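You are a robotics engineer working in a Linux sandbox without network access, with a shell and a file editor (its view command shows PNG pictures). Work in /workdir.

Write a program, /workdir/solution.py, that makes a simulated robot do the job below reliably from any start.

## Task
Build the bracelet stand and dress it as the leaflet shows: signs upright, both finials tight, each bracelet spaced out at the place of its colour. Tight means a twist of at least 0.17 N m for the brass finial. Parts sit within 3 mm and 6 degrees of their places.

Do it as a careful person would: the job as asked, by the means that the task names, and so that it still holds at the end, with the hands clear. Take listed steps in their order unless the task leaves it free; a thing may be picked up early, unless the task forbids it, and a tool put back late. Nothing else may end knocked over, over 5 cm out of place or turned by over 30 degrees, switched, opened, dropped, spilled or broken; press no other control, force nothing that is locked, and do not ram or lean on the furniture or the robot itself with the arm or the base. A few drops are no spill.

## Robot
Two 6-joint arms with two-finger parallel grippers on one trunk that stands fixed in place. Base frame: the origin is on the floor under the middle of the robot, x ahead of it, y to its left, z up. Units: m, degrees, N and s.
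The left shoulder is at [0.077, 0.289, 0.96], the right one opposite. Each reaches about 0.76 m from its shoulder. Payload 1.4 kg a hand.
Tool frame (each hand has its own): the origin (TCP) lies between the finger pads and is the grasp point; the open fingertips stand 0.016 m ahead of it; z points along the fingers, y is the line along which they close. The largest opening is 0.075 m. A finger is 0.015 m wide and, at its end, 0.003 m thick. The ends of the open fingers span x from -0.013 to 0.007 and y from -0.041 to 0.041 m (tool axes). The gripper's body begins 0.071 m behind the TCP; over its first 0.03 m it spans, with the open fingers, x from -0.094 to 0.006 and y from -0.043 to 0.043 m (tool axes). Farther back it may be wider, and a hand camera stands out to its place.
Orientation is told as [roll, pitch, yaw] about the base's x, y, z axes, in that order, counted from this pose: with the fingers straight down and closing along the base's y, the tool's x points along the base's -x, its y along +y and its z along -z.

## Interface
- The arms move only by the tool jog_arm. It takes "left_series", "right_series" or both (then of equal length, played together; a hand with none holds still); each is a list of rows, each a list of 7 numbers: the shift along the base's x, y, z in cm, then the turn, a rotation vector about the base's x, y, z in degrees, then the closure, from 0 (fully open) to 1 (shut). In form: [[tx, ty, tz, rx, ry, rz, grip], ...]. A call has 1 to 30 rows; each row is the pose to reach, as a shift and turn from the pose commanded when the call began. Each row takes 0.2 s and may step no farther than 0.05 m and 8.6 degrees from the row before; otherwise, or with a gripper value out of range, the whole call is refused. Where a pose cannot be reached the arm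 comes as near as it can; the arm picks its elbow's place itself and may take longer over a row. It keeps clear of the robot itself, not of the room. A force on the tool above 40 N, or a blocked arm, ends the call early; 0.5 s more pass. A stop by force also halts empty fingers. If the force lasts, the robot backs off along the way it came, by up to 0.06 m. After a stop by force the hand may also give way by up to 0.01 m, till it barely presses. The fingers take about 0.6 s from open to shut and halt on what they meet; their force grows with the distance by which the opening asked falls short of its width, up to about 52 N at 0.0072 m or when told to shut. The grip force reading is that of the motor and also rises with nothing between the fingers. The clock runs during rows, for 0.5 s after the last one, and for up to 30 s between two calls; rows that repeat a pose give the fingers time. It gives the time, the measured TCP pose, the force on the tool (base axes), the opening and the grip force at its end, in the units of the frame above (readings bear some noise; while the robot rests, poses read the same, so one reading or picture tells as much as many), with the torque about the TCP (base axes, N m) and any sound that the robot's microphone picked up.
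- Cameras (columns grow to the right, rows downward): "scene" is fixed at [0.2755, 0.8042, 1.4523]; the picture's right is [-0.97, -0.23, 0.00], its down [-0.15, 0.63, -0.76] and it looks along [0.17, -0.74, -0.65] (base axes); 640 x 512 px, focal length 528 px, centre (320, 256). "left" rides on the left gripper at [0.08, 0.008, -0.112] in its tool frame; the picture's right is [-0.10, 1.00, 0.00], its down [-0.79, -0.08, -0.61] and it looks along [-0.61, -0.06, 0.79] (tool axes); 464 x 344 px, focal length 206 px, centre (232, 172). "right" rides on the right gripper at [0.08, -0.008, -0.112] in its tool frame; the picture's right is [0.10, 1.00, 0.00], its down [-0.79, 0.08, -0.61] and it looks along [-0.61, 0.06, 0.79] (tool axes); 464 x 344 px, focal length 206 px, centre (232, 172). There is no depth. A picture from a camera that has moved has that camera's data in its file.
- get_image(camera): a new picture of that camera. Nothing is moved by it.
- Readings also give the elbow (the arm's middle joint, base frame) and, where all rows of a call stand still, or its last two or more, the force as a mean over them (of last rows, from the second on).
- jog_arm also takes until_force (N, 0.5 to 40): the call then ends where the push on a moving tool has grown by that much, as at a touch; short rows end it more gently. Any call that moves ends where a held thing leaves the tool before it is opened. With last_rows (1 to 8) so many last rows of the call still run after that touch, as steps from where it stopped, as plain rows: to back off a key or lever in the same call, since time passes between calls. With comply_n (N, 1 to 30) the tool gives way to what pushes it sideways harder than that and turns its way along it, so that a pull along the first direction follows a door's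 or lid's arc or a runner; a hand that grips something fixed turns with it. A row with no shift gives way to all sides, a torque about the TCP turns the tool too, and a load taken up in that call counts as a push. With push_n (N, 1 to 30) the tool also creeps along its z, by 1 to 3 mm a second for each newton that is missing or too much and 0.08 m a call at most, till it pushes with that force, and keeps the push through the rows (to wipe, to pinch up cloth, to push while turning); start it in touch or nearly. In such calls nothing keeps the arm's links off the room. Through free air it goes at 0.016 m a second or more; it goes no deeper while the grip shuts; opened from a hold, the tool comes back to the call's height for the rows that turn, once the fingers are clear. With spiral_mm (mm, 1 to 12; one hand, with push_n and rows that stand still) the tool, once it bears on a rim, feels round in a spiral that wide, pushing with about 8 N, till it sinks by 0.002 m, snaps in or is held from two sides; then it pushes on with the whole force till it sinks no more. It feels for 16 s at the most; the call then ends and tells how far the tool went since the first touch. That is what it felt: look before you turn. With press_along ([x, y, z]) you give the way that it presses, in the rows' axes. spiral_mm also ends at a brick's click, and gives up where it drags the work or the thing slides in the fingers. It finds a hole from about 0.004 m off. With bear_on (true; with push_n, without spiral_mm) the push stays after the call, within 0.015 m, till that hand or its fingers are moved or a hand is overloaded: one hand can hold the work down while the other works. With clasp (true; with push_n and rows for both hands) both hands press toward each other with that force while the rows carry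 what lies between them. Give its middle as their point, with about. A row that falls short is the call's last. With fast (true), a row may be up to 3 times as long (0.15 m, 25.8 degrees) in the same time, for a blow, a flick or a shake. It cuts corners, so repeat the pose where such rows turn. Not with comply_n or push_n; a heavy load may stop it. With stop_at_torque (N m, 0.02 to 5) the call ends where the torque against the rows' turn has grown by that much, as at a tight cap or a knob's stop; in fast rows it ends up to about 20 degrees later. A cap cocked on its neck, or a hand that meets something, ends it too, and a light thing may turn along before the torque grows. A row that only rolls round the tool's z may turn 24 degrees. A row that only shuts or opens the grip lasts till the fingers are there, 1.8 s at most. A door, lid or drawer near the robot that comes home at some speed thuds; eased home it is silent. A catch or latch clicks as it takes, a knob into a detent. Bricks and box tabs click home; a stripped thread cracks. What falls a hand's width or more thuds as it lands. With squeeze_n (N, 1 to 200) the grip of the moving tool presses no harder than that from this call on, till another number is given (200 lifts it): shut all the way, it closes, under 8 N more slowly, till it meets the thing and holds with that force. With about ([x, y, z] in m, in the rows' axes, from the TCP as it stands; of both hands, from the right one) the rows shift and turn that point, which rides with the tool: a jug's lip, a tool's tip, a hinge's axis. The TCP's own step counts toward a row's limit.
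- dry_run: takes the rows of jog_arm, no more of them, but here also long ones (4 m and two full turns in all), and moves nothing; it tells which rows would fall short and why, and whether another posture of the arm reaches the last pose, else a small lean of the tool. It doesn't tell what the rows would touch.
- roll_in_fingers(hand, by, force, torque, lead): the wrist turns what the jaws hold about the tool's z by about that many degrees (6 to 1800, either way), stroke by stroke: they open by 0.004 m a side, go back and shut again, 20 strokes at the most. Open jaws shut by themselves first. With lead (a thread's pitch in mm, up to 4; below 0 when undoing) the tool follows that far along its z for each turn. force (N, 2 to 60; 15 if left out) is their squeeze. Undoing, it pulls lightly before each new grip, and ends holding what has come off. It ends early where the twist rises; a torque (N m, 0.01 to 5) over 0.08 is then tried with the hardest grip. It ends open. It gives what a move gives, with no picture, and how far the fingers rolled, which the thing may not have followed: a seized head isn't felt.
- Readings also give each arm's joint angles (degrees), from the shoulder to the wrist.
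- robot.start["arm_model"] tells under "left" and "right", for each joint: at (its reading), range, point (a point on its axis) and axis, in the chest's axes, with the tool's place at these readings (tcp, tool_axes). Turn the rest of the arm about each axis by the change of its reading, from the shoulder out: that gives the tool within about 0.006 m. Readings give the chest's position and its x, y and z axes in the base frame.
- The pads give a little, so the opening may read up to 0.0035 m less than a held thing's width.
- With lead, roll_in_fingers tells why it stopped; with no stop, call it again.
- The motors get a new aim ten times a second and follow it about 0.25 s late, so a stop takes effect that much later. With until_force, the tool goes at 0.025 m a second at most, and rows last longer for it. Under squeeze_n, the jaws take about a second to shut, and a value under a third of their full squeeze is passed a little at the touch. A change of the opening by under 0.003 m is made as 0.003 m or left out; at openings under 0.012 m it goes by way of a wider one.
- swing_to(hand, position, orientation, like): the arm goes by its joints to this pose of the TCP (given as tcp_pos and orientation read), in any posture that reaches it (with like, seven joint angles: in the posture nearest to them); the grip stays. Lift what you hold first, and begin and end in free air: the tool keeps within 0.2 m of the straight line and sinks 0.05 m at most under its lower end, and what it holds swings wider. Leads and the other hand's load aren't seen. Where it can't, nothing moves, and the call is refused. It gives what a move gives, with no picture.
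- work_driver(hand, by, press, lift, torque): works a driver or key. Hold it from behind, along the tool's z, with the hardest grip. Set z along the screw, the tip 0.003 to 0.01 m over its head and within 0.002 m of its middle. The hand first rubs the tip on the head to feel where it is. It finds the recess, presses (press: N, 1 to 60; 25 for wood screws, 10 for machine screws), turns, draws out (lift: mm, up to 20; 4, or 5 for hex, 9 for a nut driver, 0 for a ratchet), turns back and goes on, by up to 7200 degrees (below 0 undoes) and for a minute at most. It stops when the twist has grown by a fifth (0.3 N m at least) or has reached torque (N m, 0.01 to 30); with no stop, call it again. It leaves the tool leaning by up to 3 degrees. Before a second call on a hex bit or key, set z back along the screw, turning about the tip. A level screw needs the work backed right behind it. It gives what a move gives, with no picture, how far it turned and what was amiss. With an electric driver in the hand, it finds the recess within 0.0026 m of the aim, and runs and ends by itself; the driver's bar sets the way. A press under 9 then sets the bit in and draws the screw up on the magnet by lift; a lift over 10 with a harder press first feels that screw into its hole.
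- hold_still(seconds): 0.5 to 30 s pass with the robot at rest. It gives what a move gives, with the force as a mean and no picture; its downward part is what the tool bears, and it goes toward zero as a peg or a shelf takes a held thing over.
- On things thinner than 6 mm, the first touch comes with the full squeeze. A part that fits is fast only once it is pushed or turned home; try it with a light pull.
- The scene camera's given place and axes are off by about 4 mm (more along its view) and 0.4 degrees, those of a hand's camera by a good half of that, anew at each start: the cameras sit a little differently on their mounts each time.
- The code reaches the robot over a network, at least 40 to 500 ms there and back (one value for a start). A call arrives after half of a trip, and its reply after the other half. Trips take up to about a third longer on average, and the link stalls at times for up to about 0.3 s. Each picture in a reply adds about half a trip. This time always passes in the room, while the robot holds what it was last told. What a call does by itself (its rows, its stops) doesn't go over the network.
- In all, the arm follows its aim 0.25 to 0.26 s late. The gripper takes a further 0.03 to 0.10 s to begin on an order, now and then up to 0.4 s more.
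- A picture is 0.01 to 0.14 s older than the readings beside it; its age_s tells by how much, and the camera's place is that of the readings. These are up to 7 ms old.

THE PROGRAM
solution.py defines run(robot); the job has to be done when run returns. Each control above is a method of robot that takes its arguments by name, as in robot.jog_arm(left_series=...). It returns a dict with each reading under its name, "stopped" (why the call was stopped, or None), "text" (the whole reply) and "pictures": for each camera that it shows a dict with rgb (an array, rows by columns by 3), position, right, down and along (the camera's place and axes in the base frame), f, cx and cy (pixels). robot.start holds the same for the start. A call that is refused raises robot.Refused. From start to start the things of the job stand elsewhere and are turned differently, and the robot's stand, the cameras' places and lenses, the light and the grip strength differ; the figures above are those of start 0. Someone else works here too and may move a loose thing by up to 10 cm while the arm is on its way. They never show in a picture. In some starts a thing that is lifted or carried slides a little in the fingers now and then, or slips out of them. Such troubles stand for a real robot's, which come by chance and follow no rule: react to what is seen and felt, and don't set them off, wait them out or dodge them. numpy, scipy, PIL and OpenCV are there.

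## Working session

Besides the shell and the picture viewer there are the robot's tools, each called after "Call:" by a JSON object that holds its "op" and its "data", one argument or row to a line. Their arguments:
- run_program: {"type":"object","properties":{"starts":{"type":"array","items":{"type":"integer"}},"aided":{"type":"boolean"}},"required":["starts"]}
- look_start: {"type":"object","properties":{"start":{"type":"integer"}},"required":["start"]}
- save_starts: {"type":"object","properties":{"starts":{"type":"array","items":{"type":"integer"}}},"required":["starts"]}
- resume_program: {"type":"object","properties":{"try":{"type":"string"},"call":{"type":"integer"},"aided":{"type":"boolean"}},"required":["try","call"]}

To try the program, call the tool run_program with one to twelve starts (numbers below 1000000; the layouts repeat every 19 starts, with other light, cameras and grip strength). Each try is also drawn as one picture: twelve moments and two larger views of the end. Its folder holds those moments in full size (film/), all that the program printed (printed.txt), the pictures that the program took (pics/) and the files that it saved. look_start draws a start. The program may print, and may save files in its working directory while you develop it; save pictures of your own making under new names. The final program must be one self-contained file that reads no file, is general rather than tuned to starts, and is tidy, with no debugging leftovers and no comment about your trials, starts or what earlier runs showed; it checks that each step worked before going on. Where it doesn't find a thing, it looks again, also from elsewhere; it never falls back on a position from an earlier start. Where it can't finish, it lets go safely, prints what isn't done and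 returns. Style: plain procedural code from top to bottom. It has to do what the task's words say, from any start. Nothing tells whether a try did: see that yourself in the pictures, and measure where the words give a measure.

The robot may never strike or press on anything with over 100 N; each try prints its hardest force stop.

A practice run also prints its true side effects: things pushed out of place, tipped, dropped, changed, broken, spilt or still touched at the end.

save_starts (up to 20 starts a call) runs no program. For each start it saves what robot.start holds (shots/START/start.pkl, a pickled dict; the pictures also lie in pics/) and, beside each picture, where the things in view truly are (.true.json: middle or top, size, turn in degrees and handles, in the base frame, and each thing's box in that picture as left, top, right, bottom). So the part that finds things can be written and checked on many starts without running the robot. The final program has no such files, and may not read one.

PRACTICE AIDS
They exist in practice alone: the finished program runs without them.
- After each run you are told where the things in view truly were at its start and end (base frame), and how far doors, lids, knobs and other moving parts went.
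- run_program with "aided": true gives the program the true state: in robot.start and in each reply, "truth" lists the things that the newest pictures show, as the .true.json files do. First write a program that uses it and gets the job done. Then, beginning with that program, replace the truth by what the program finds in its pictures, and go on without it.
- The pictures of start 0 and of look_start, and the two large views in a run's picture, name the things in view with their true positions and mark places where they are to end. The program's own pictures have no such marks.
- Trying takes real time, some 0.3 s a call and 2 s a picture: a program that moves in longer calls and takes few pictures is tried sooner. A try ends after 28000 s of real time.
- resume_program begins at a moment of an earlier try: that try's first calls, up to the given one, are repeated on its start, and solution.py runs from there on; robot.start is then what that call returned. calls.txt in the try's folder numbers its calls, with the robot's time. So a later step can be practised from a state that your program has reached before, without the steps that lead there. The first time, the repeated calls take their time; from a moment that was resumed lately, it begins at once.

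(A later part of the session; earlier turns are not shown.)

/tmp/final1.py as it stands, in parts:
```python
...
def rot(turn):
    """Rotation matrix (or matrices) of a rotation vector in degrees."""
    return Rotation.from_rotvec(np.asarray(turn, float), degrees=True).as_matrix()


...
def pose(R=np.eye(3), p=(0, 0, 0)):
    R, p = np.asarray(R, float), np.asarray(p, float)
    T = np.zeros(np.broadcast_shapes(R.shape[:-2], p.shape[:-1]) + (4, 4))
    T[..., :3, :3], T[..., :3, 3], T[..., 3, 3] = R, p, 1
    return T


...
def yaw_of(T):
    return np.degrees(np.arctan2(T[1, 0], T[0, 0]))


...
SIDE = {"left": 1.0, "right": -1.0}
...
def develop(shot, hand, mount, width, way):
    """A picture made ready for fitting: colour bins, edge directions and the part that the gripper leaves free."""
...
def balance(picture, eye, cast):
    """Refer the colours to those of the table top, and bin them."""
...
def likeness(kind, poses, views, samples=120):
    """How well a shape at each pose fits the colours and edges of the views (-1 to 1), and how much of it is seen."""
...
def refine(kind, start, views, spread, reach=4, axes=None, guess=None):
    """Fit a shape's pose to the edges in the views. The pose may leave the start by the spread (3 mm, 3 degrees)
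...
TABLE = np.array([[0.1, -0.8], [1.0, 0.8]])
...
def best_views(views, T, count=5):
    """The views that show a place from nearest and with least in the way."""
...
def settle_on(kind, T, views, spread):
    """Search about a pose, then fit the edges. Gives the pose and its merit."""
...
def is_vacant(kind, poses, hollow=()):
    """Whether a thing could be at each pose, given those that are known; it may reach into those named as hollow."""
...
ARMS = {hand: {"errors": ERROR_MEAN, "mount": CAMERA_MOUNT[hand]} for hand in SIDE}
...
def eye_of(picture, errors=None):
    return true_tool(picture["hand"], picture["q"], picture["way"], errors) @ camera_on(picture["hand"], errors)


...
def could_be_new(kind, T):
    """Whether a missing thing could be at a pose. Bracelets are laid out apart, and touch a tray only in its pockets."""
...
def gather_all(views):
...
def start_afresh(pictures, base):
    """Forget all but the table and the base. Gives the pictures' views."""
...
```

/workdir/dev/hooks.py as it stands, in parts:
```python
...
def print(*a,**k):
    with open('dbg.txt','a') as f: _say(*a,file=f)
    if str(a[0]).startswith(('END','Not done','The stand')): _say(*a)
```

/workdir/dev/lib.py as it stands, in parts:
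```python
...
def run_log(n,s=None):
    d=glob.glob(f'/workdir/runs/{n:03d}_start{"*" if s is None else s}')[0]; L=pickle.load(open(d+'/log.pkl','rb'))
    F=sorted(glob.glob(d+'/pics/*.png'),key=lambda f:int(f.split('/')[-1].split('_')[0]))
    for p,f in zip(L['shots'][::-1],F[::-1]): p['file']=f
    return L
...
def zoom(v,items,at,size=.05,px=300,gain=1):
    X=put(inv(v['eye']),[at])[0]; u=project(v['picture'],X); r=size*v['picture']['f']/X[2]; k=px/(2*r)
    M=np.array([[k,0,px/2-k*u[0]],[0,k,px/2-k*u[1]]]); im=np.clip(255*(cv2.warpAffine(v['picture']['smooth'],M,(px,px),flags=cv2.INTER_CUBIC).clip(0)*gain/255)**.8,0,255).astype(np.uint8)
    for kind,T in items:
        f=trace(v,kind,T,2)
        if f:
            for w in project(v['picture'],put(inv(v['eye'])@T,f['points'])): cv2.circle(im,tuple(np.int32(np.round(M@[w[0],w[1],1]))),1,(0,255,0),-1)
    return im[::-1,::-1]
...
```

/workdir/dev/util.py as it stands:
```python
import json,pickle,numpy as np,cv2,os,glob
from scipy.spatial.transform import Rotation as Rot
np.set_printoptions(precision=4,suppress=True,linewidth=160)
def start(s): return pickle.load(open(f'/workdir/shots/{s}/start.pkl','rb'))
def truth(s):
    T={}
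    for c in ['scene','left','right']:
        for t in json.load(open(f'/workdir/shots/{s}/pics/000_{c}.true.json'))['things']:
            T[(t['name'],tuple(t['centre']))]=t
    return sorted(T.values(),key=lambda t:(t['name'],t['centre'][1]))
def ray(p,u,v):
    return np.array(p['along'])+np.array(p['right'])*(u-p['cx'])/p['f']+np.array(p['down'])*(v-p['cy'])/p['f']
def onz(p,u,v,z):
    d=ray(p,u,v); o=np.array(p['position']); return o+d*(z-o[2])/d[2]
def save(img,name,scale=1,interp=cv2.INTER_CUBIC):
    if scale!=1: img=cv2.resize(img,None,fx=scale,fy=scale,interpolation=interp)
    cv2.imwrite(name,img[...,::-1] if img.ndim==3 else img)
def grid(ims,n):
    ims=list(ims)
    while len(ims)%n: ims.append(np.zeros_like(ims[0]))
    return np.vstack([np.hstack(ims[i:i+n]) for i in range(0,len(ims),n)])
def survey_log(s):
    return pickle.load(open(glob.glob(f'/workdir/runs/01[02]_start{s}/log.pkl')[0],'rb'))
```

```bash
cd /workdir/dev && cat src/p9_carry.py
```

```text
# ---------------------------------------------------------------- picking up and carrying

DOWNWARD = np.array([0.0, 0, -1, 0, 0, 0])
# The ways in which a thing may slide and turn between the pads (mm and degrees; z is down).
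SLIDES = np.array([[x, 0, z, 0, turn, 0] for x in range(-9, 10, 3) for z in range(-4, 19, 2)
                   for turn in (-32, -22, -14, -8, -4, 0, 4, 8, 14, 22, 32)])


def holding():
    return next((hand for hand, arm in ARMS.items() if arm["held"]), None)


def held_pose(hand):
    return tool_of(hand) @ ARMS[hand]["hold"]


def carry(robot, hand, P, pace=0.012):
    glide(robot, hand, P @ inv(ARMS[hand]["hold"]), pace)


def press(robot, hand, poses, wrenches, point=(0, 0, 0)):
    """Lead the held thing through poses while a point of it bears with these forces and torques."""
    postures = joints_for(hand, poses @ inv(ARMS[hand]["hold"]))
    if not np.isfinite(postures).all():
        raise RuntimeError(f"out of the {hand} arm's reach")
    beyond = [bearing(hand, q, wrench, put(P, [point])[0]) for q, wrench, P in zip(postures, wrenches, poses)]
    follow(robot, hand, postures, np.array(beyond))


def sink(robot, hand, P, force):
    """Lead the held thing straight down to a pose and press it there. Gives how high (m) above that it stays."""
    start = held_pose(hand)
    parts = np.r_[eased(gap(start, P)[0], 0, 0.006), 1, 1]
    press(robot, hand, blend(start, P, parts), force * np.clip(3 * parts - 2, 0.3, 1)[:, None] * DOWNWARD)
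    dbg("sunk", off(held_pose(hand), P))
    return (held_pose(hand) - P)[2, 3]


def view_with_load(hand, picture, *without):
    """The view of a picture just taken, in which what the hand holds covers its part."""
    held = ARMS[hand]["held"]
    load = [(THINGS[held]["kind"], held_pose(hand))] if held and held not in without else []
    return view_of(picture, eye_of(picture), covers(*without) + load)


def glance(robot, hand, *without):
    return view_with_load(hand, snap(robot, hand), *without)


def see_hold(hand, picture):
    """Check how the held thing sits in the fingers, and note it if it has slid, which is mostly downward."""
    if has_lost(hand):
        raise RuntimeError("it has left the fingers")
    arm, views, down = ARMS[hand], [view_of(picture, camera_on(hand))], -tool_of(hand)[2, :3]
    kind, hold, pad = THINGS[arm["held"]]["kind"], arm["hold"], pose(rot([0, np.degrees(np.arctan2(down[0], down[2])), 0]), PAD[0])
    costs = np.array([0.025, 0, 0.004, 0, 0.006 + 0.006 * (0.03 / SHAPES[kind]["radius"]) ** 2, 0])
    likely = np.argsort(np.abs(SLIDES) @ costs - sum(likeness(kind, pad @ nudge(SLIDES) @ inv(pad) @ hold, views, 60)))
    guesses = pad @ nudge(np.vstack([np.arange(0, 17, 4)[:, None] * np.eye(6)[2], SLIDES[likely[:4]]])) @ inv(pad) @ hold
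    fits = np.array([hold] + [refine(kind, T, views, [1, 0.3, 2.5, 0.4, 1.5, 1], 4, pad)[0] for T in guesses])
    slides = inv(pad) @ fits @ inv(hold) @ pad
    slides = np.c_[1000 * slides[:, :3, 3], turn_of(slides)]
    merits = [closeness(kind, T, views) for T in fits] - np.abs(slides) @ costs - np.minimum(np.arange(len(fits)), 2) * 0.07
    best = np.argmax(merits)
    dbg("hold", slides[best], merits[best], merits[0], arm["width"])
    arm["hold"] = fits[best]
    if slides[best, 2] > 4 or abs(slides[best, 4]) > 6:
        arm["grasp"] = (inv(arm["hold"]), *arm["grasp"][1:])


def misses_at(name, T):
    """How often a thing was sought in vain at about this pose."""
    return sum(np.linalg.norm(place - middle_of(THINGS[name]["kind"], T)) < 0.012 for place in THINGS[name]["missed"])


def give_up_place(name):
    """Count a thing as lost from where it was taken to be."""
    thing = THINGS[name]
    thing["state"] = "guessed"
    thing["missed"].append(middle_of(thing["kind"], thing["pose"]))


def form_of(thing):
    return "hung bracelet" if (thing["kind"], thing["state"]) == ("bracelet", "placed") else thing["kind"]


def take(robot, name, key, station, out=LIFT):
    """Pick a thing up. Tells whether that worked; if not, the thing counts as lost."""
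    hand, (_, P, back, (G, width, _)) = key[0], station
    thing, arm, opening = THINGS[name], ARMS[hand], min(width + 0.02, FULL_OPEN)
    thing["tried"].append(key)
    dbg("take", name, key, P[:3, 3], "tool z", (P @ G)[:3, 2])
    approach(robot, hand, opening, moved(P @ G, back))
    for part in (0.4, 0.0):
        seen, merit = track(form_of(thing), P, [glance(robot, hand, name)], [2.5, 2.5, 0.7, 0.3, 0.3, 3])
        dbg("seen", off(seen, P), merit)
        if merit < 0.18 - 0.08 * misses_at(name, P):
            break
        P = seen
        glide(robot, hand, moved(P @ G, part * back - 0.0007 * UP))
    else:
        if (high := (tool_of(hand) - P @ G)[2, 3]) > 0.011:
            glide(robot, hand, moved(P @ G, back))
            raise RuntimeError("the fingers have come down on top of it")
        if thing["rest"] != "upright" and high > 0.0005:
            glide(robot, hand, moved(P @ G, -(0.002 + high) * UP), 0.004)
        dbg("at", err(hand, P @ G))
        grip(robot, hand, 0.0, HANDLING[thing["kind"]][3])
        dbg("width", arm["width"], width)
        if abs(arm["width"] - width) < min(0.004, 0.6 * width):
            hold = pose(inv(G)[:3, :3], np.where([1, 0, 1], (inv(tool_of(hand)) @ P)[:3, 3], inv(G)[:3, 3]))
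            arm["held"], arm["hold"], arm["grasp"], thing["state"] = name, hold, station[3], "held"
            glide(robot, hand, moved(tool_of(hand), out))
            see_hold(hand, snap(robot, hand))
            return True
        grip(robot, hand, opening)
    give_up_place(name)
    glide(robot, hand, moved(P @ G, back))
    return False


def relocate(name, P, state):
    """Note the new pose of a thing, and of the parts that ride on it."""
    for rider in riders(name):
        THINGS[rider]["pose"] = P @ inv(THINGS[name]["pose"]) @ THINGS[rider]["pose"]
    THINGS[name].update(pose=P, state=state)


def let_go(robot, hand, P, back, spare, state):
    """Open the fingers on a thing that is at this pose, and draw them back."""
    arm = ARMS[hand]
    relax(robot, hand)
    relocate(arm["held"], P, state)
    arm["held"] = None
    grip(robot, hand, arm["width"] + spare)
    glide(robot, hand, moved(tool_of(hand), back))


def hook_for(name, way):
    """Where shut fingertips go to push a thing this way: into it if it lies open, else behind it."""
    thing = THINGS[name]
    points, middle = put(thing["pose"], SHAPES[thing["kind"]]["edges"][:, :3]), middle_of(thing["kind"], thing["pose"])
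    behind = ((points - middle) @ way).min() - 0.014
    ahead = {("collar", "upright"): -0.003, ("bracelet", "lying"): 0.012}.get((thing["kind"], thing["rest"]), behind)
    place = middle + ahead * way
    return np.r_[place[:2], floor_at(place[None])]


def plan_push(name, step):
    """For each hand that can push a thing by a step: the cost, the hand and the tool's way down, along and up."""
    tools = np.array([downward(heading, tilt) @ spin(z=roll) for heading in range(-120, 121, 15)
                      for tilt in (-30, -15, 0, 15, 30, 45, 52, 58) for roll in (-105, -90, -45, 0, 45, 90, 105)])
    tips = put(tools, np.vstack([FINGER_POINTS[:6, :3], FINGER_POINTS[:6, :3] * [1, -1, 1]]))
    tools = moved(tools, np.c_[-tips.mean(1)[:, :2], 0.002 - tips[..., 2].min(1)])
    pull, along, plans = step + 0.012 * unit(step), [name, *riders(name)], []
    close = ["table", *set(supports(name)[len(HOLDERS):]) - set(along)]
    ways = moved(tools[:, None], hook_for(name, unit(step)) + np.array([LIFT, LIFT / 2, 0 * step, pull / 2, pull, pull + LIFT]))
    for hand in SIDE:
        q = joints_for(hand, ways)
        costs = strain(q).max(1)
        for k in np.argsort(costs)[:min(60, np.isfinite(costs).sum())]:
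            room = min(arm_room(hand, q[k, :3], 0.0, [name], close).min(), arm_room(hand, q[k, 3:], 0.0, along, close).min())
            if room > 0.004 and arm_room(hand, q[k, 2], 0.0) > -0.004:
                plans.append((costs[k] + 60 * max(0.015 - room, 0), hand, ways[k]))
                break
    return plans


def push(robot, name, hand, tools, step):
    """Push a thing along the tool's way. Tells whether it was there to be pushed; either way it has to be looked for."""
    thing = THINGS[name]
    dbg("push", name, hand, thing["pose"][:2, 3], step, tools[0][:3, 2])
    approach(robot, hand, 0.0, tools[0])
    seen, merit = track(thing["kind"], thing["pose"], [glance(robot, hand, name)], [2.5, 2.5, 0.7, 0.3, 0.3, 3])
    dbg("seen", off(seen, thing["pose"]), merit)
    thing["state"] = "guessed"
    if merit > 0.18:
        for T, lower in zip(tools[[1, 2, 4, 5]], (0, 0.004, 0.005, 0)):
            glide(robot, hand, moved(T, (seen - thing["pose"])[:3, 3] * [1, 1, 0] - lower * UP), 0.006)
            dbg("pushing", err(hand, T))
        relocate(name, moved(thing["pose"], step), "guessed")
    return merit > 0.18


def is_clear_way(name, step):
    """Whether a thing can slide by a step without running into another or off the table."""
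    points = put(line(THINGS[name]["pose"], step, 8), SHAPES[THINGS[name]["kind"]]["edges"][:300, :3])
    room = room_round(points, 0.0, [name, "table", *riders(name)])
    return room.min() >= min(room[0] - 0.003, 0.006) and on_table(points[-1], 0.015).all()


def plan_rake(name, keep_clear):
    """The hand, the tool's way and the step by which a thing is pushed to where it can be picked up."""
    thing, plans = THINGS[name], []
    outline = put(thing["pose"], SHAPES[thing["kind"]]["edges"][:60, :3])
    for step in [length * way for length in (0.05, 0.08, 0.13) for way in turns(2, 15)[:, :3, 0]]:
        floor = hook_for(name, unit(step))[2]
        if is_clear_way(name, step) and floor < outline[:, 2].max() - 0.003:
            aside = sweep_room(keep_clear, outline + step).min() > 0.01
            picks = stations_later(name, moved(thing["pose"], step), grasps_of(name), keep_clear) if aside else {}
            if picks or thing["rest"] == "leaning" or floor > TABLE_Z:
                later = min([pick[0] for pick in picks.values()], default=5) + RANDOM.random()
                plans += [(cost + later, hand, tools, step) for cost, hand, tools in plan_push(name, step)]
    if not plans:
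        give_up_place(name)
        raise RuntimeError("the " + name + " is out of reach")
    return min(plans, key=lambda plan: plan[0])[1:]


def rake(robot, name, keep_clear):
    """Push a thing that no grasp can take to a better place."""
    if push(robot, name, *plan_rake(name, keep_clear)):
        THINGS[name]["rest"] = None


def park(robot, name, wanted, keep_clear):
    """Put a thing elsewhere on the table, so that one of the wanted grasps can take it."""
    holder = holding()
    picks = {(holder, 0): (0, None, None, ARMS[holder]["grasp"])} if holder else picks_of(name, grasps_of(name))
    if not picks:
        return rake(robot, name, keep_clear)
    (hand, g), (_, P, back, _), rest = plan_parking(name, picks, wanted, keep_clear)
    dbg("park", name, hand, g, rest, P[:2, 3])
    if holder or take(robot, name, (hand, g), picks[hand, g]):
        travel(robot, hand, joints_for(hand, moved(P, LIFT) @ inv(ARMS[hand]["hold"])))
        see_hold(hand, snap(robot, hand))
        carry(robot, hand, moved(P, -0.003 * UP), 0.006)
        dbg("down", off(held_pose(hand), P))
        THINGS[name]["rest"] = rest
        let_go(robot, hand, moved(P, (held_pose(hand) - P)[:3, 3] * [1, 1, 0]), back, 0.02, "loose" if rest else "guessed")


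# ---------------------------------------------------------------- finding lost things

# The merit of a find at which the search for a thing ends.
SURELY = 0.48


def hanging_poses():
    """The free poses in which a bracelet could hang on the bars that are fitted."""
    bars = np.reshape([THINGS[name]["pose"] for name in built() if THINGS[name]["kind"] == "bar"], (-1, 1, 4, 4))
    poses = moved(bars @ pose(p=np.outer(np.r_[-0.12:-0.028:0.0015, 0.029:0.121:0.0015], AXES[0])), -SAG).reshape(-1, 4, 4)
    return poses[is_vacant("bracelet", poses)] if len(poses) else poses


def caught(name, views):
    """The likeliest pose of a thing that has dropped straight into a slot or onto a post, or that hangs somewhere on a bar."""
    kind, start = THINGS[name]["kind"], THINGS[name]["pose"]
    poses = line(start, min(TABLE_Z - put(start, SHAPES[kind]["edges"][:, :3])[:, 2].min(), 0) * UP, 60)
    if kind == "bracelet" and len(hanging := hanging_poses()):
        kind, poses = "hung bracelet", hanging
    T = poses[np.argmax(np.array([1, 2]) @ likeness(kind, poses, best_views(views, start, 8)))]
    T, merit = settle_on(kind, T, best_views(views, T), [3] * 6)
    return merit, "caught", T


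def could_lie(name, rest, T):
    """Whether a thing could be at a pose: over the table, where nothing else is and, if it leans, touching something."""
    kind = THINGS[name]["kind"]
    borne = rest != "leaning" or thing_room(kind, T, [name]) < 0.006
    sunk = put(T, SHAPES[kind]["edges"][:, :3])[:, 2].min() < TABLE_Z - 0.005
    hollow = STOCK["tray"][1] + built() * (rest == "caught")
    return on_table(middle_of(kind, T), -0.01) and borne and not sunk and is_vacant(kind, T, hollow)


def close_views(robot, name, T, count):
    kind = THINGS[name]["kind"]
    return circle(robot, nearer_hand(middle_of(kind, T)), middle_of(kind, T), 0.19 + 0.5 * SHAPES[kind]["radius"], count)


def inspect(robot, name, rest, T, views):
    """Look at a possible find from near by. Gives its merit, the way it lies and its pose."""
    kind = THINGS[name]["kind"]
    centre = middle_of(kind, T)
    views += close_views(robot, name, T, 3)
    near = best_views(views, pose(p=centre))
    fits = search(kind, near, RESTS[kind], centre, 0.02)
    if kind != "base":
        starts = [T] + [fit[2] for fit in sorted(fits, key=lambda fit: -fit[0])[:2]]
        fits += [(merit, "leaning", T) for T, merit in [fit_freely(kind, T, near) for T in starts]]
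    if rest == "caught":
        fits.append(caught(name, near))
    dbg("   fits", *[f"{fit[1]} {fit[0]:.2f}" for fit in sorted(fits, key=lambda fit: -fit[0])[:4]])
    fits = [fit for fit in fits if could_lie(name, *fit[1:])]
    merit, rest, T = max(fits, key=lambda fit: fit[0] + 0.06 * (fit[1] in RESTS[kind]), default=(0, rest, T))
    if kind == "bracelet":
        hues = hues_of(T, near)
        merit -= max(hues.values()) - hues[name.split()[0]]
    if kind in SLOT_Y and rest in ("lying", "leaning"):
        T = print_up(T, near)
    return merit - 0.06 * misses_at(name, T), rest, T


def overlook(robot):
    """Views of the whole table from high up."""
    views = []
    for hand in SIDE:
        make_way(robot, hand)
        for place in SURVEY:
            if load_room(hand, posture(hand, *place)) > 0.02:
                travel(robot, hand, posture(hand, *place))
                views.append(glance(robot, hand))
    return views


def find_again(robot, name):
    """Look for a lost thing: where it last lay, then round that place, then all over the table."""
    thing, kind = THINGS[name], THINGS[name]["kind"]
    centre, finds = np.r_[middle_of(kind, thing["pose"])[:2], TABLE_Z + 0.02], []
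    if views := close_views(robot, name, thing["pose"], 3 * bool(thing["rest"])):
        T, merit = track(kind, thing["pose"], views, [3, 3, 0.7, 0.3, 0.3, 4], trust=0.02)
        dbg("stayed", name, off(T, thing["pose"]), merit)
        if merit > 0.4 + 0.25 * (kind == "base") - 0.15 * (gap(T, thing["pose"])[0] < 0.003) + 0.08 * max(misses_at(name, T) - 1, 0):
            return relocate(name, T, "loose")
    views += circle(robot, nearer_hand(centre), centre, 0.32, 3)
    for stage in ("near", "everywhere", "odd spots"):
        if stage == "near":
            found = search(kind, views, RESTS[kind], centre, 0.13) + ([caught(name, views)] if views and kind != "base" else [])
        elif stage == "everywhere":
            views += overlook(robot)
            found = find(kind, views, RESTS[kind]) + search(kind, views, RESTS[kind], THINGS["base"]["pose"][:3, 3], 0.14)
        else:
            found = [(0.3, "leaning", moved(spin(), spot)) for spot in odd_spots(views)[:4]]
        fresh = lambda T: all(np.linalg.norm(middle_of(kind, T) - middle_of(kind, entry[2])) > 0.025 for entry in finds)
        sure = lambda: any(entry[0] >= SURELY for entry in finds)
        budget = len(finds) + 3
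        for merit, rest, T in sorted(found, key=lambda entry: -entry[0]):
            if merit > 0.2 and fresh(T) and on_table(middle_of(kind, T), -0.01) and len(finds) < budget and not sure():
                finds.append(inspect(robot, name, rest, T, views))
                dbg("candidate", name, merit, rest, middle_of(kind, T), "->", *finds[-1][:2], middle_of(kind, finds[-1][2]))
        if sure():
            break
    merit, rest, T = max(finds, key=lambda entry: entry[0], default=(0, None, None))
    if merit < 0.25:
        raise LookupError("the " + name + " is nowhere to be seen")
    thing["rest"] = rest
    relocate(name, T, "loose")
    dbg("FOUND", name)


def is_all_known():
    return all(thing["state"] != "guessed" for thing in THINGS.values())


def has_lost(hand):
    return ARMS[hand]["width"] < 0.0012


def recover(robot, searching=True):
    """Note a thing that has left the fingers, let go of what is gripped but not carried, and look for all that is lost."""
    for hand, arm in ARMS.items():
        if arm["held"] == "base":
            let_go(robot, hand, on_plan(plan_of(held_pose(hand))), LIFT, 0.014, "guessed")
        elif arm["held"] and has_lost(hand):
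            dbg("LOST", arm["held"], held_pose(hand)[:3, 3])
            THINGS[arm["held"]].update(pose=held_pose(hand), rest=None, state="guessed")
            arm["held"] = None
        elif not arm["held"] and arm["grip"] == 1 and arm["width"] > 0.005:
            grip(robot, hand, arm["width"] + 0.016)
    for name in [name for name, thing in THINGS.items() if thing["state"] == "guessed" and searching]:
        find_again(robot, name)
```

```bash
cd /workdir/dev && cat src/p2_shapes.py
```

```text
# ---------------------------------------------------------------- shapes of the things (sizes in mm)

TABLE_Z = 0.74
# Materials: mean and spread of log red/green, log blue/green and log brightness, each relative to the table top.
MATERIALS = {
    "table": (0.01, -0.01, -0.15, 0.02, 0.035, 0.35),
    "walnut": (0.35, -0.21, -0.95, 0.045, 0.05, 0.35),
    "oak": (0.25, -0.35, -0.7, 0.06, 0.08, 0.4),
    "brass": (0.27, -0.68, -0.9, 0.08, 0.22, 0.4),
    "velvet": (-0.03, 0.16, -1.05, 0.03, 0.045, 0.4),
    "grey": (0.02, 0.05, -0.9, 0.03, 0.04, 0.4),
    "pale": (0.0, 0.02, -0.3, 0.03, 0.04, 0.35),
    "paper": (-0.01, 0.1, 0.0, 0.03, 0.05, 0.3),
    "black": (0.08, 0.0, -2.1, 0.11, 0.1, 0.5),
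    "red": (1.0, 0.0, -1.2, 0.25, 0.08, 0.35),
    "laced": (0.14, -0.22, -0.6, 0.07, 0.1, 0.45),
}
# On a bar, any colour but that of its velvet speaks for a bracelet.
MATERIAL = {name: k for k, name in enumerate([*MATERIALS, "not velvet"])}
AXES = np.eye(3)


def spaced(half, step):
    n = int(np.ceil(2 * half / step))
    return (np.arange(n) + 0.5) * 2 * half / n - half


def block(size, centre, material, step=6):
    """A box as edge samples (point, direction, two face normals, outline only), skin samples, solid and opaque cores."""
    half, centre = np.array(size) / 2, np.array(centre, float)
    edges, skin = [], []
    for k in range(3):
        i, j = (k + 1) % 3, (k + 2) % 3
        for a in (-1, 1):
            for b in (-1, 1):
                corner = centre + a * half[i] * AXES[i] + b * half[j] * AXES[j]
                edges += [np.r_[corner + t * AXES[k], AXES[k], a * AXES[i], b * AXES[j], 0] for t in spaced(half[k], step)]
            skin += [np.r_[centre + a * half[k] * AXES[k] + u * AXES[i] + v * AXES[j], a * AXES[k], MATERIAL[material]]
                     for u in spaced(half[i], step) for v in spaced(half[j], step)]
    return {"edges": edges, "skin": skin, "solids": [(pose(p=centre), half, -1)], "cores": [(pose(p=centre), half)]}


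def drum(radius, length, centre, axis, material, cap=None, wall=None, step=6):
    """The same for a cylinder along one axis, or for a tube with that wall."""
    centre, along = np.array(centre, float), AXES[axis]
    ray = lambda a: np.cos(a) * AXES[(axis + 1) % 3] + np.sin(a) * AXES[(axis + 2) % 3]
    edges, skin = [], []
    for a in np.arange(32) * np.pi / 16:
        edges += [np.r_[centre + radius * ray(a) + t * along, along, ray(a - np.pi / 32), ray(a + np.pi / 32), 1]
                  for t in spaced(length / 2, 1.5 * step)]
    for r, out, paint in [(radius, 1, material)] + ([(radius - wall, -1, cap)] if wall else []):
        for a in spaced(np.pi, min(step / r, 0.4)):
            edges += [np.r_[centre + r * ray(a) + end * length / 2 * along, ray(a + np.pi / 2), end * along, out * ray(a), 0]
                      for end in (-1, 1)]
            skin += [np.r_[centre + r * ray(a) + t * along, out * ray(a), MATERIAL[paint]] for t in spaced(length / 2, step)]
    frame = lambda a, r: pose(np.array([ray(a), ray(a + np.pi / 2), along]).T, centre + r * ray(a))
    if wall:
        solid = (frame(0, 0), np.array([wall, wall, length]) / 2, radius - wall / 2)
        cores = [(frame(a, solid[2]), np.array([wall - 1, radius / 2, length]) / 2) for a in np.arange(12) * np.pi / 6]
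    else:
        skin += [np.r_[centre + r * ray(a) + end * length / 2 * along, end * along, MATERIAL[cap or material]]
                 for end in (-1, 1) for r in spaced(radius / 2, step) + radius / 2 for a in spaced(np.pi, step / r)]
        solid = (frame(0, 0), np.array([radius, radius, length / 2]), 0)
        cores = [(frame(a, 0), solid[1] * [0.69, 0.69, 1]) for a in (0, np.pi / 4)]
    return {"edges": edges, "skin": skin, "solids": [solid], "cores": cores}


def hole(size, centre, up, material, step=4):
    """The rim of a rectangular hole in a level face, and what is seen in it."""
    half, centre, normal = np.array(size) / 2, np.array(centre, float), up * AXES[2]
    edges = [np.r_[centre + a * half[1 - k] * AXES[1 - k] + t * AXES[k], AXES[k], normal, normal, 0]
             for k in (0, 1) for a in (-1, 1) for t in spaced(half[k], step)]
    skin = [np.r_[centre + [u, v, 0], normal, MATERIAL[material]]
            for u in spaced(half[0], step) for v in spaced(half[1], step)] if material else []
    return {"edges": edges, "skin": skin, "solids": [], "cores": [], "holes": [(pose(p=centre), np.r_[half, 1], -1)]}


def patch(piece):
    """Only the colour of a piece."""
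    return {**piece, "edges": [], "solids": [], "cores": []}


def distance_to(solids, points):
    """Signed distance from points to the nearest solid: a box, or a cylinder or tube with that middle radius."""
    frames, halves, middles = solids
    local = put(inv(frames), points)
    across = np.abs(np.hypot(local[..., :1], local[..., 1:2]) - middles[:, None, None]) * [1, 0]
    over = np.abs(np.where(middles[:, None, None] < 0, local, np.concatenate([across, local[..., 2:]], -1))) - halves[:, None]
    return (np.linalg.norm(np.maximum(over, 0), axis=-1) + np.minimum(over.max(-1), 0)).min(0)


def stacked(rows):
    """Rows of a pose and sizes in mm as one array for each column, in m."""
    frames, *sizes = map(np.array, zip(*rows))
    return pose(frames[:, :3, :3], frames[:, :3, 3] / 1000), *[size / 1000 for size in sizes]


def shape(*pieces):
    """Join pieces; skin that lies in a hole or against another piece is dropped."""
    order, skin = np.random.default_rng(0).permutation, []
    for piece in pieces:
        others = [solid for other in pieces if other is not piece for solid in other["solids"] + other.get("holes", [])]
        own = np.reshape(piece["skin"], (-1, 7))
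        skin += list(own[distance_to(stacked(others), own[:, :3] / 1000) > 0.0001] if others else own)
    edges, skin = order([row for piece in pieces for row in piece["edges"]]), order(skin)
    edges[:, :3] /= 1000
    skin[:, :3] /= 1000
    frames, cores = stacked([core for piece in pieces for core in piece["cores"]])
    return {"edges": edges, "skin": skin, "frames": frames, "cores": cores - 0.0003,
            "solids": stacked([solid for piece in pieces for solid in piece["solids"]]),
            "radius": np.linalg.norm(edges[:, :3], axis=1).max(), "middle": pose(p=(edges[:, :3].min(0) + edges[:, :3].max(0)) / 2)}


def finger_shape():
    """The outline of the open fingers as their camera sees it."""
    corners = np.array([[-41.6, 2, -23.3], [-26.2, 0.5, -8.1], [-9.7, 0.6, 14.9], [4.8, 0, 15], [4.8, 2.9, 15.4],
                        [4.8, 7.8, -11.6], [4.8, 15.1, -29.1], [4.8, 21.2, -43.8]]) + [0, 500 * FULL_OPEN, 0]
    edges = [np.r_[((a + b) / 2 + t * unit(b - a)) / 1000, unit(b - a), [0.6, 0, -0.8] * 2, 0]
             for side in (corners, corners * [1, -1, 1]) for a, b in zip(side, side[1:])
             for t in spaced(np.linalg.norm(b - a) / 2, 3)]
    return {"edges": np.array(edges), "frames": np.zeros((0, 4, 4)), "cores": np.zeros((0, 3))}


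def post_shape(shaft):
    return shape(block((20, 20, shaft), (0, 0, shaft / 2), "oak"), block((14, 14, TENON), (0, 0, shaft + TENON / 2), "oak"),
                 drum(2.4, STUD, (0, 0, shaft + TENON + STUD / 2), 2, "brass", step=4))


def sign_shape(material):
    return shape(block((4, 54, 54), (0, 0, 0), material, 5))


TENON, STUD, HUB = 44, 12, 46
SHAFT = {"short post": 71, "tall post": 156}
SOCKET_X = {"short post": -30, "tall post": 66}
SLOT_X, SLOT_Y = -86, {"cream sign": 64, "black sign": 0, "red sign": -64}
POCKET_X = (-72, -24, 24, 72)
SHAPES = {
    "base": shape(block((208, 204, 28), (0, 0, -14), "walnut", 8),
                  *[hole((21, 21), (x, 0, 0), 1, "black") for x in SOCKET_X.values()],
                  *[hole((5.2, 55.4), (SLOT_X, y, 0), 1, "black", 7) for y in SLOT_Y.values()]),
    "stand": shape(block((208, 204, 28), (0, 0, -14), "walnut", 50), block((6, 184, 34), (SLOT_X, 0, 17), "pale", 50),
                   *[block((66, 250, SHAFT[post] + 36), (x, 0, SHAFT[post] / 2 + 18), "velvet", 50) for post, x in SOCKET_X.items()]),
    "slab": shape(block((206, 206, 28), (0, 0, -14), "walnut", 8)),
    "bar": shape(block((36, HUB, HUB), (0, 0, 0), "oak"), *[hole((15, 15), (0, 0, 23 * up), up, None) for up in (-1, 1)],
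                 *[drum(22, 107, (71.5 * end, 0, 0), 0, "velvet", "brass", step=8) for end in (-1, 1)]),
    "short post": post_shape(SHAFT["short post"]),
    "tall post": post_shape(SHAFT["tall post"]),
    "collar": shape(*[block((40, 9, 9), (0, 15.5 * end, 0), "brass", 4) for end in (-1, 1)],
                    *[block((9, 40, 9), (15.5 * end, 0, 0), "brass", 4) for end in (-1, 1)]),
    "finial": shape(drum(12, 14.5, (0, 0, -3.75), 2, "brass", step=4), drum(8, 5, (0, 0, 6), 2, "brass", step=4),
                    hole((5, 5), (0, 0, -11), -1, "black", 2)),
    "cream sign": sign_shape("pale"),
    "black sign": sign_shape("black"),
    "red sign": sign_shape("red"),
    "bracelet": shape(drum(31.7, 19.5, (0, 0, 0), 0, "laced", "black", wall=2.4)),
    "hung bracelet": shape(drum(31.7, 19.5, (0, 0, 0), 0, "not velvet", "black", wall=2.4)),
    "tray": shape(block((210, 72, 16), (0, 0, 0), "grey", 8), *[hole((26, 54), (x, 0, 8), 1, "grey", 8) for x in POCKET_X]),
    "rack": shape(block((104, 72, 22), (0, 0, 0), "pale")),
    "holder": shape(block((44, 94, 30), (0, 0, 0), "pale")),
    "leaflet": shape(block((3, 420, 310), (0, 0, 155), "paper", 50), patch(block((3.4, 420, 10), (0, 0, 6), "paper", 8)),
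                     patch(block((3, 420, 20), (0, 0, -15), "table", 10)),
                     {**block((200, 430, 315), (103, 0, 157), "paper", 200), "edges": [], "skin": []}),
    "trunk": shape(block((370, 910, 36), (-20, 0, 839), "black", 50), block((90, 90, 900), (-100, 0, 1200), "black", 90)),
    "guard": shape(block((370, 910, 57), (-20, 0, 828.5), "black", 400)),
    "low clutter": shape(block((900, 1600, 75), (600, 0, 37), "table", 400)),
    "high clutter": shape(block((900, 1600, 75), (600, 0, 37), "table", 400), block((700, 1600, 215), (720, 0, 107), "table", 400),
                          block((300, 1600, 270), (870, 0, 135), "table", 400)),
    "fingers": finger_shape(),
}
# The ways in which each kind lies on the table, and the turn after which it looks the same.
POST_RESTS = {"upright": (shift(z=0.006), 90), "standing": (shift(), 90), "lying": (shift(z=0.01) @ spin(y=90), 360)}
SIGN_RESTS = {"upright": (shift(z=0.033), 180), "lying": (shift(z=0.002) @ spin(y=90), 360)}
RESTS = {
    "base": {"upright": (shift(z=0.028), 360)},
    "slab": {"upright": (shift(z=0.028), 90)},
    "bar": {"upright": (shift(z=0.023), 180), "lying": (shift(z=0.023) @ spin(x=90), 180)},
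    "short post": POST_RESTS, "tall post": POST_RESTS,
    "collar": {"upright": (shift(z=0.0045), 90), "on edge": (shift(z=0.02) @ spin(y=90), 180)},
    "finial": {"upright": (shift(z=0.011), 1), "lying": (shift(z=0.012) @ spin(y=90), 360),
               "upturned": (shift(z=0.011) @ spin(y=180), 1)},
    "cream sign": SIGN_RESTS, "black sign": SIGN_RESTS, "red sign": SIGN_RESTS,
    "bracelet": {"upright": (shift(z=0.035), 180), "lying": (shift(z=0.01) @ spin(y=90), 1)},
    "tray": {"upright": (shift(z=0.008), 180)},
    "leaflet": {"upright": (spin(y=31), 90)},
}
```

```bash
cd /workdir/dev && export OMP_NUM_THREADS=1 OPENBLAS_NUM_THREADS=1 && cat hooks.py | head -80; python - <<'E'
from lib import *
L=run_log(69,144); print(len(L['shots']),len(L['marks'])); p=L['shots'][62]
for n,t in p['things'].items(): print(n,t['pose'][:3,3].round(3),round(yaw_of(t['pose'])),t.get('rest'))
print(p.keys())
E
```

```text
# ---- dev hooks
import pickle,time as _time,traceback
np.set_printoptions(precision=2,suppress=True,linewidth=200)
def wrap(angle, period=360.0): return (angle + period / 2) % period - period / 2
LOG={'shots':[],'calls':[],'marks':[]}; TRUTH={}
def spy(robot):
    class Spy:
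        Refused=robot.Refused; start=robot.start
        def get_image(self,camera):
            r=robot.get_image(camera=camera); p=dict(r['pictures'][camera]); p['cam']=camera; del p['rgb']
            if camera in ARMS:
                a=ARMS[camera]; p.update(w=a['width'],way=np.copy(a['way']),held=a.get('held'),hold=a.get('hold'),things={n:dict(t) for n,t in THINGS.items()},arm={k:a[k] for k in('errors','mount','cast') if k in a})
            p['truth']=r.get('truth'); p['call']=len(LOG['calls']); TRUTH['now']=r.get('truth'); [TRUTH.update(base=pose(rot([0,0,t['yaw']+90]),t['centre'][:2]+[.768])) for t in r.get('truth') or [] if 'base' in t['name']]; LOG['shots'].append(p); LOG['calls'].append(('pic',camera)); return r
        def __getattr__(self,n):
            def f(**k):
                r=getattr(robot,n)(**k); LOG['calls'].append((n,{a:b for a,b in k.items() if 'series' not in a},{a:b for a,b in r.items() if a not in('pictures','truth')},k.get('left_series',k.get('right_series')),{h:np.copy(ARMS[h].get('aim')) for h in SIDE})); TRUTH['reply']=r; return r
            return f
    return Spy()
def dump():
    pickle.dump(LOG,open('log.pkl','wb'))
def begin(robot):
    for arm in ARMS.values(): arm.update(grip=0.0,held=None)
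    note(robot.start)
    for hand in SIDE: swing(robot,hand,posture(hand,*SURVEY[0]))
def err(hand,T):
    D=tool_of(hand); return np.r_[(D-T)[:3,3]*1000,turn_of(D@inv(T))]
import copy; cv2.setNumThreads(1)
def state():
    return copy.deepcopy({'things':THINGS,'table':TABLE,'arms':ARMS})
def mark(name):
    LOG['marks'].append((name,len(LOG['calls']),state()))
def restore(st,robot):
    THINGS.clear(); THINGS.update(st['things']); TABLE[:]=st['table']
    for h in SIDE: ARMS[h].clear(); ARMS[h].update(st['arms'][h])
    for t in THINGS.values(): t.setdefault('tried',[]); t.setdefault('missed',[])
    note(robot.start) if 'left_tcp_pos' in robot.start else None

def resume(robot,s=None,file=None):
    st=pickle.load(open(file,'rb')) if file else pickle.load(open('/workdir/dev/worlds.pkl','rb'))[s][2]
    restore(st,robot)
def wrench(hand):
    r=TRUTH['reply']; return np.r_[r[hand+'_wrist_force'],r[hand+'_torque']]
def off(A,B): return np.r_[(A-B)[:3,3]*1000,turn_of(A@inv(B))]
def fmt(x):
    if isinstance(x,np.ndarray): return '['+' '.join(('%.1f' if np.abs(x).max(initial=0)>1 or x.size>3 else '%.3f')%v for v in x.ravel())+']'
    return '%.4g'%x if isinstance(x,(float,np.floating)) else str(x)
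def true_miss(step):
    ts=TRUTH.get('now') or []
    B=TRUTH.get('base')
    if not ts or B is None: return
    key={'bar':'velvet'}.get(step['family'],step['family']); want=step['place'][:3,3]+UP*({'short post':.063,'tall post':.106}.get(step['part'],0))
    c=[(put(inv(B),[t['centre']])[0]-want,t) for t in ts if key in t['name']]
    if c:
        d,t=min(c,key=lambda e:np.linalg.norm(e[0])); print('  TRUE',step['part'],fmt(d*1000),'yaw %.0f tilt %s'%(wrap(t['yaw']-yaw_of(B),90),t['tilt']))
def dbg(*a):
    if a[0]=='TRUE': true_miss(a[1])
    elif a[0]=='FOUND': true_found(a[1])
    elif a[0]=='MARK': LOG['marks'].append((a[1],len(LOG['calls']),state(),copy.deepcopy(a[2:]))); print('@',len(LOG['marks'])-1,a[1],'call',len(LOG['calls']),'shot',len(LOG['shots']),'cpu',round(_time.process_time()),flush=True)
    else: print(' ',*map(fmt,a))
def tr(robot,h,*keys):
    for t in robot.get_image(camera=h).get('truth') or []:
        if any(k in t['name'] for k in keys) and np.hypot(*(np.array(t['centre'])-THINGS['base']['pose'][:3,3])[:2])<.17: print('   T',t['name'],t['centre'],t['yaw'],t['tilt'])
def flatten():
    for n,t in THINGS.items():
        if t['kind'] in('collar','finial') and t['state']=='loose': t['pose'][2,3]=TABLE_Z+RESTS[t['kind']]['upright'][0][2,3]
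def from_mark(robot):
    st=pickle.load(open('/tmp/mark.pkl','rb')); restore(st[2],robot); return st[3] if len(st)>3 else None

def true_found(name):
    t=THINGS[name]; m=middle_of(t['kind'],t['pose']); key={'bar':'velvet'}.get(t['kind'],t['kind'].split()[-1]); B=TRUTH.get('base')
    W=THINGS['base']['pose']@inv(B) if B is not None and name!='base' else np.eye(4)
    c=[(put(W,[x['centre']])[0]-m,x) for x in TRUTH.get('now') or [] if key in x['name']]
    o='  FOUND %s %s %s axes x %s z %s'%(name,t['rest'],fmt(m),fmt(t['pose'][:3,0]),fmt(t['pose'][:3,2]))
    if c: d,x=min(c,key=lambda e:np.linalg.norm(e[0])); o+=' TRUE off %s yaw %s tilt %s'%(fmt(d*1000),x['yaw'],x['tilt'])
    print(o,flush=True)
def skip_look(robot):
    """state after look_round for starts 0-18, recognised by the arms' first readings"""
    ids=pickle.load(open('/workdir/dev/ids.pkl','rb')); me=np.r_[robot.start['left_tcp_pos'],robot.start['right_tcp_pos']]
    s=min(ids,key=lambda s:np.abs(ids[s]-me).max()); assert np.abs(ids[s]-me).max()<.002
324 0
trunk [0. 0. 0.] 0 None
unknown [0.   0.   0.74] 0 None
base [0.408 0.106 0.768] 176 upright
leaflet [ 0.711 -0.008  0.738] 3 upright
tall post [0.543 0.364 0.747] -180 upright
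short post [0.544 0.304 0.747] -180 upright
holder [0.544 0.334 0.756] -180 upright
bar 1 [0.563 0.533 0.762] 79 upright
bar 2 [ 0.449 -0.212  0.763] 89 upright
red sign [ 0.513 -0.141  0.771] 0 upright
cream sign [ 0.553 -0.142  0.772] 0 upright
black sign [ 0.592 -0.14   0.771] 0 upright
rack [ 0.553 -0.141  0.75 ] 0 upright
bracelet 0 [0.405 0.605 0.75 ] -61 lying
bracelet 1 [ 0.339 -0.061  0.75 ] -84 lying
bracelet 2 [ 0.254 -0.265  0.75 ] 64 lying
bracelet 3 [0.261 0.534 0.774] -1 upright
bracelet 4 [ 0.393 -0.26   0.773] 2 upright
bracelet 5 [0.336 0.268 0.778] -75 upright
bracelet 6 [0.324 0.315 0.778] -75 upright
bracelet 7 [ 0.327 -0.174  0.777] -92 upright
tray 1 [0.318 0.338 0.748] -75 upright
collar 1 [0.453 0.31  0.745] 11 upright
collar 2 [0.682 0.249 0.744] -6 upright
finial 1 [ 0.56  -0.23   0.751] -52 upright
finial 2 [ 0.618 -0.213  0.751] -23 upright
dict_keys(['position', 'right', 'down', 'along', 'f', 'cx', 'cy', 'age_s', 'cam', 'w', 'way', 'held', 'hold', 'things', 'arm', 'truth', 'call', 'file'])
```

```bash
cd /workdir/dev && export OMP_NUM_THREADS=1 OPENBLAS_NUM_THREADS=1 && rm -f /tmp/o.png && cat > /tmp/t144.py <<'E'
exec(open('/workdir/dev/lib.py').read())
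L=run_log(69,144); p=L['shots'][62]
for h in SIDE: ARMS[h].update([q for q in L['shots'][62:100] if q['cam']==h][0]['arm'])
P=[]
for q in L['shots'][:62]:
    q=dict(q,rgb=cv2.imread(q['file'])[...,::-1].copy()); h=q['cam']; P.append(develop(q,h,ARMS[h]['mount'],q['w'],q['way'])); balance(P[-1],eye_of(P[-1]),ARMS[h]['cast'])
V=start_afresh(P,p['things']['base']['pose']); print(TABLE)
_accept=accept
def accept(kind,found,views,extra=0.):
    if kind=='tray':
        for m,_,T in found: print('  tray',round(m,2),T[:3,3].round(3),round(yaw_of(T)),could_be_new(kind,T))
        print()
    return _accept(kind,found,views,extra)
gather_all(V)
ims=[]
for y in (-.246,-.198,-.15):
    T0=pose(rot([0,0,-90]),[.327,y,.748]); T,m=settle_on('tray',T0,best_views(V,T0),[3,3,0,0,0,2]); print(y,m,T[:3,3],likeness('tray',T[None],best_views(V,T0),200),is_vacant('tray',T),refine('tray',T,best_views(V,T0),[.3]*6,3)[1:3])
T0=pose(rot([0,0,-90]),[.327,-.246,.748])
for v in best_views(V,T0,6): ims.append(np.ascontiguousarray(zoom(v,[],T0[:3,3],.16,440)))
save(grid(ims,3),'/tmp/o.png')
E
python /tmp/t144.py
```

```text
[[ 0.228 -0.544]
 [ 0.878  0.756]]
  tray 0.59 [0.318 0.338 0.748] -75 True


-0.246 0.3276034671903093 [ 0.3273 -0.2457  0.7477] (array([-0.3213]), array([0.5118])) True (np.float64(0.6057142857142858), 697)
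-0.198 0.509436737350132 [ 0.3272 -0.1975  0.7478] (array([-0.1143]), array([0.6782])) True (np.float64(0.8027522935779816), 651)
-0.15 0.39159219745795704 [ 0.327  -0.1495  0.748 ] (array([-0.2246]), array([0.5531])) True (np.float64(0.6875), 605)
```

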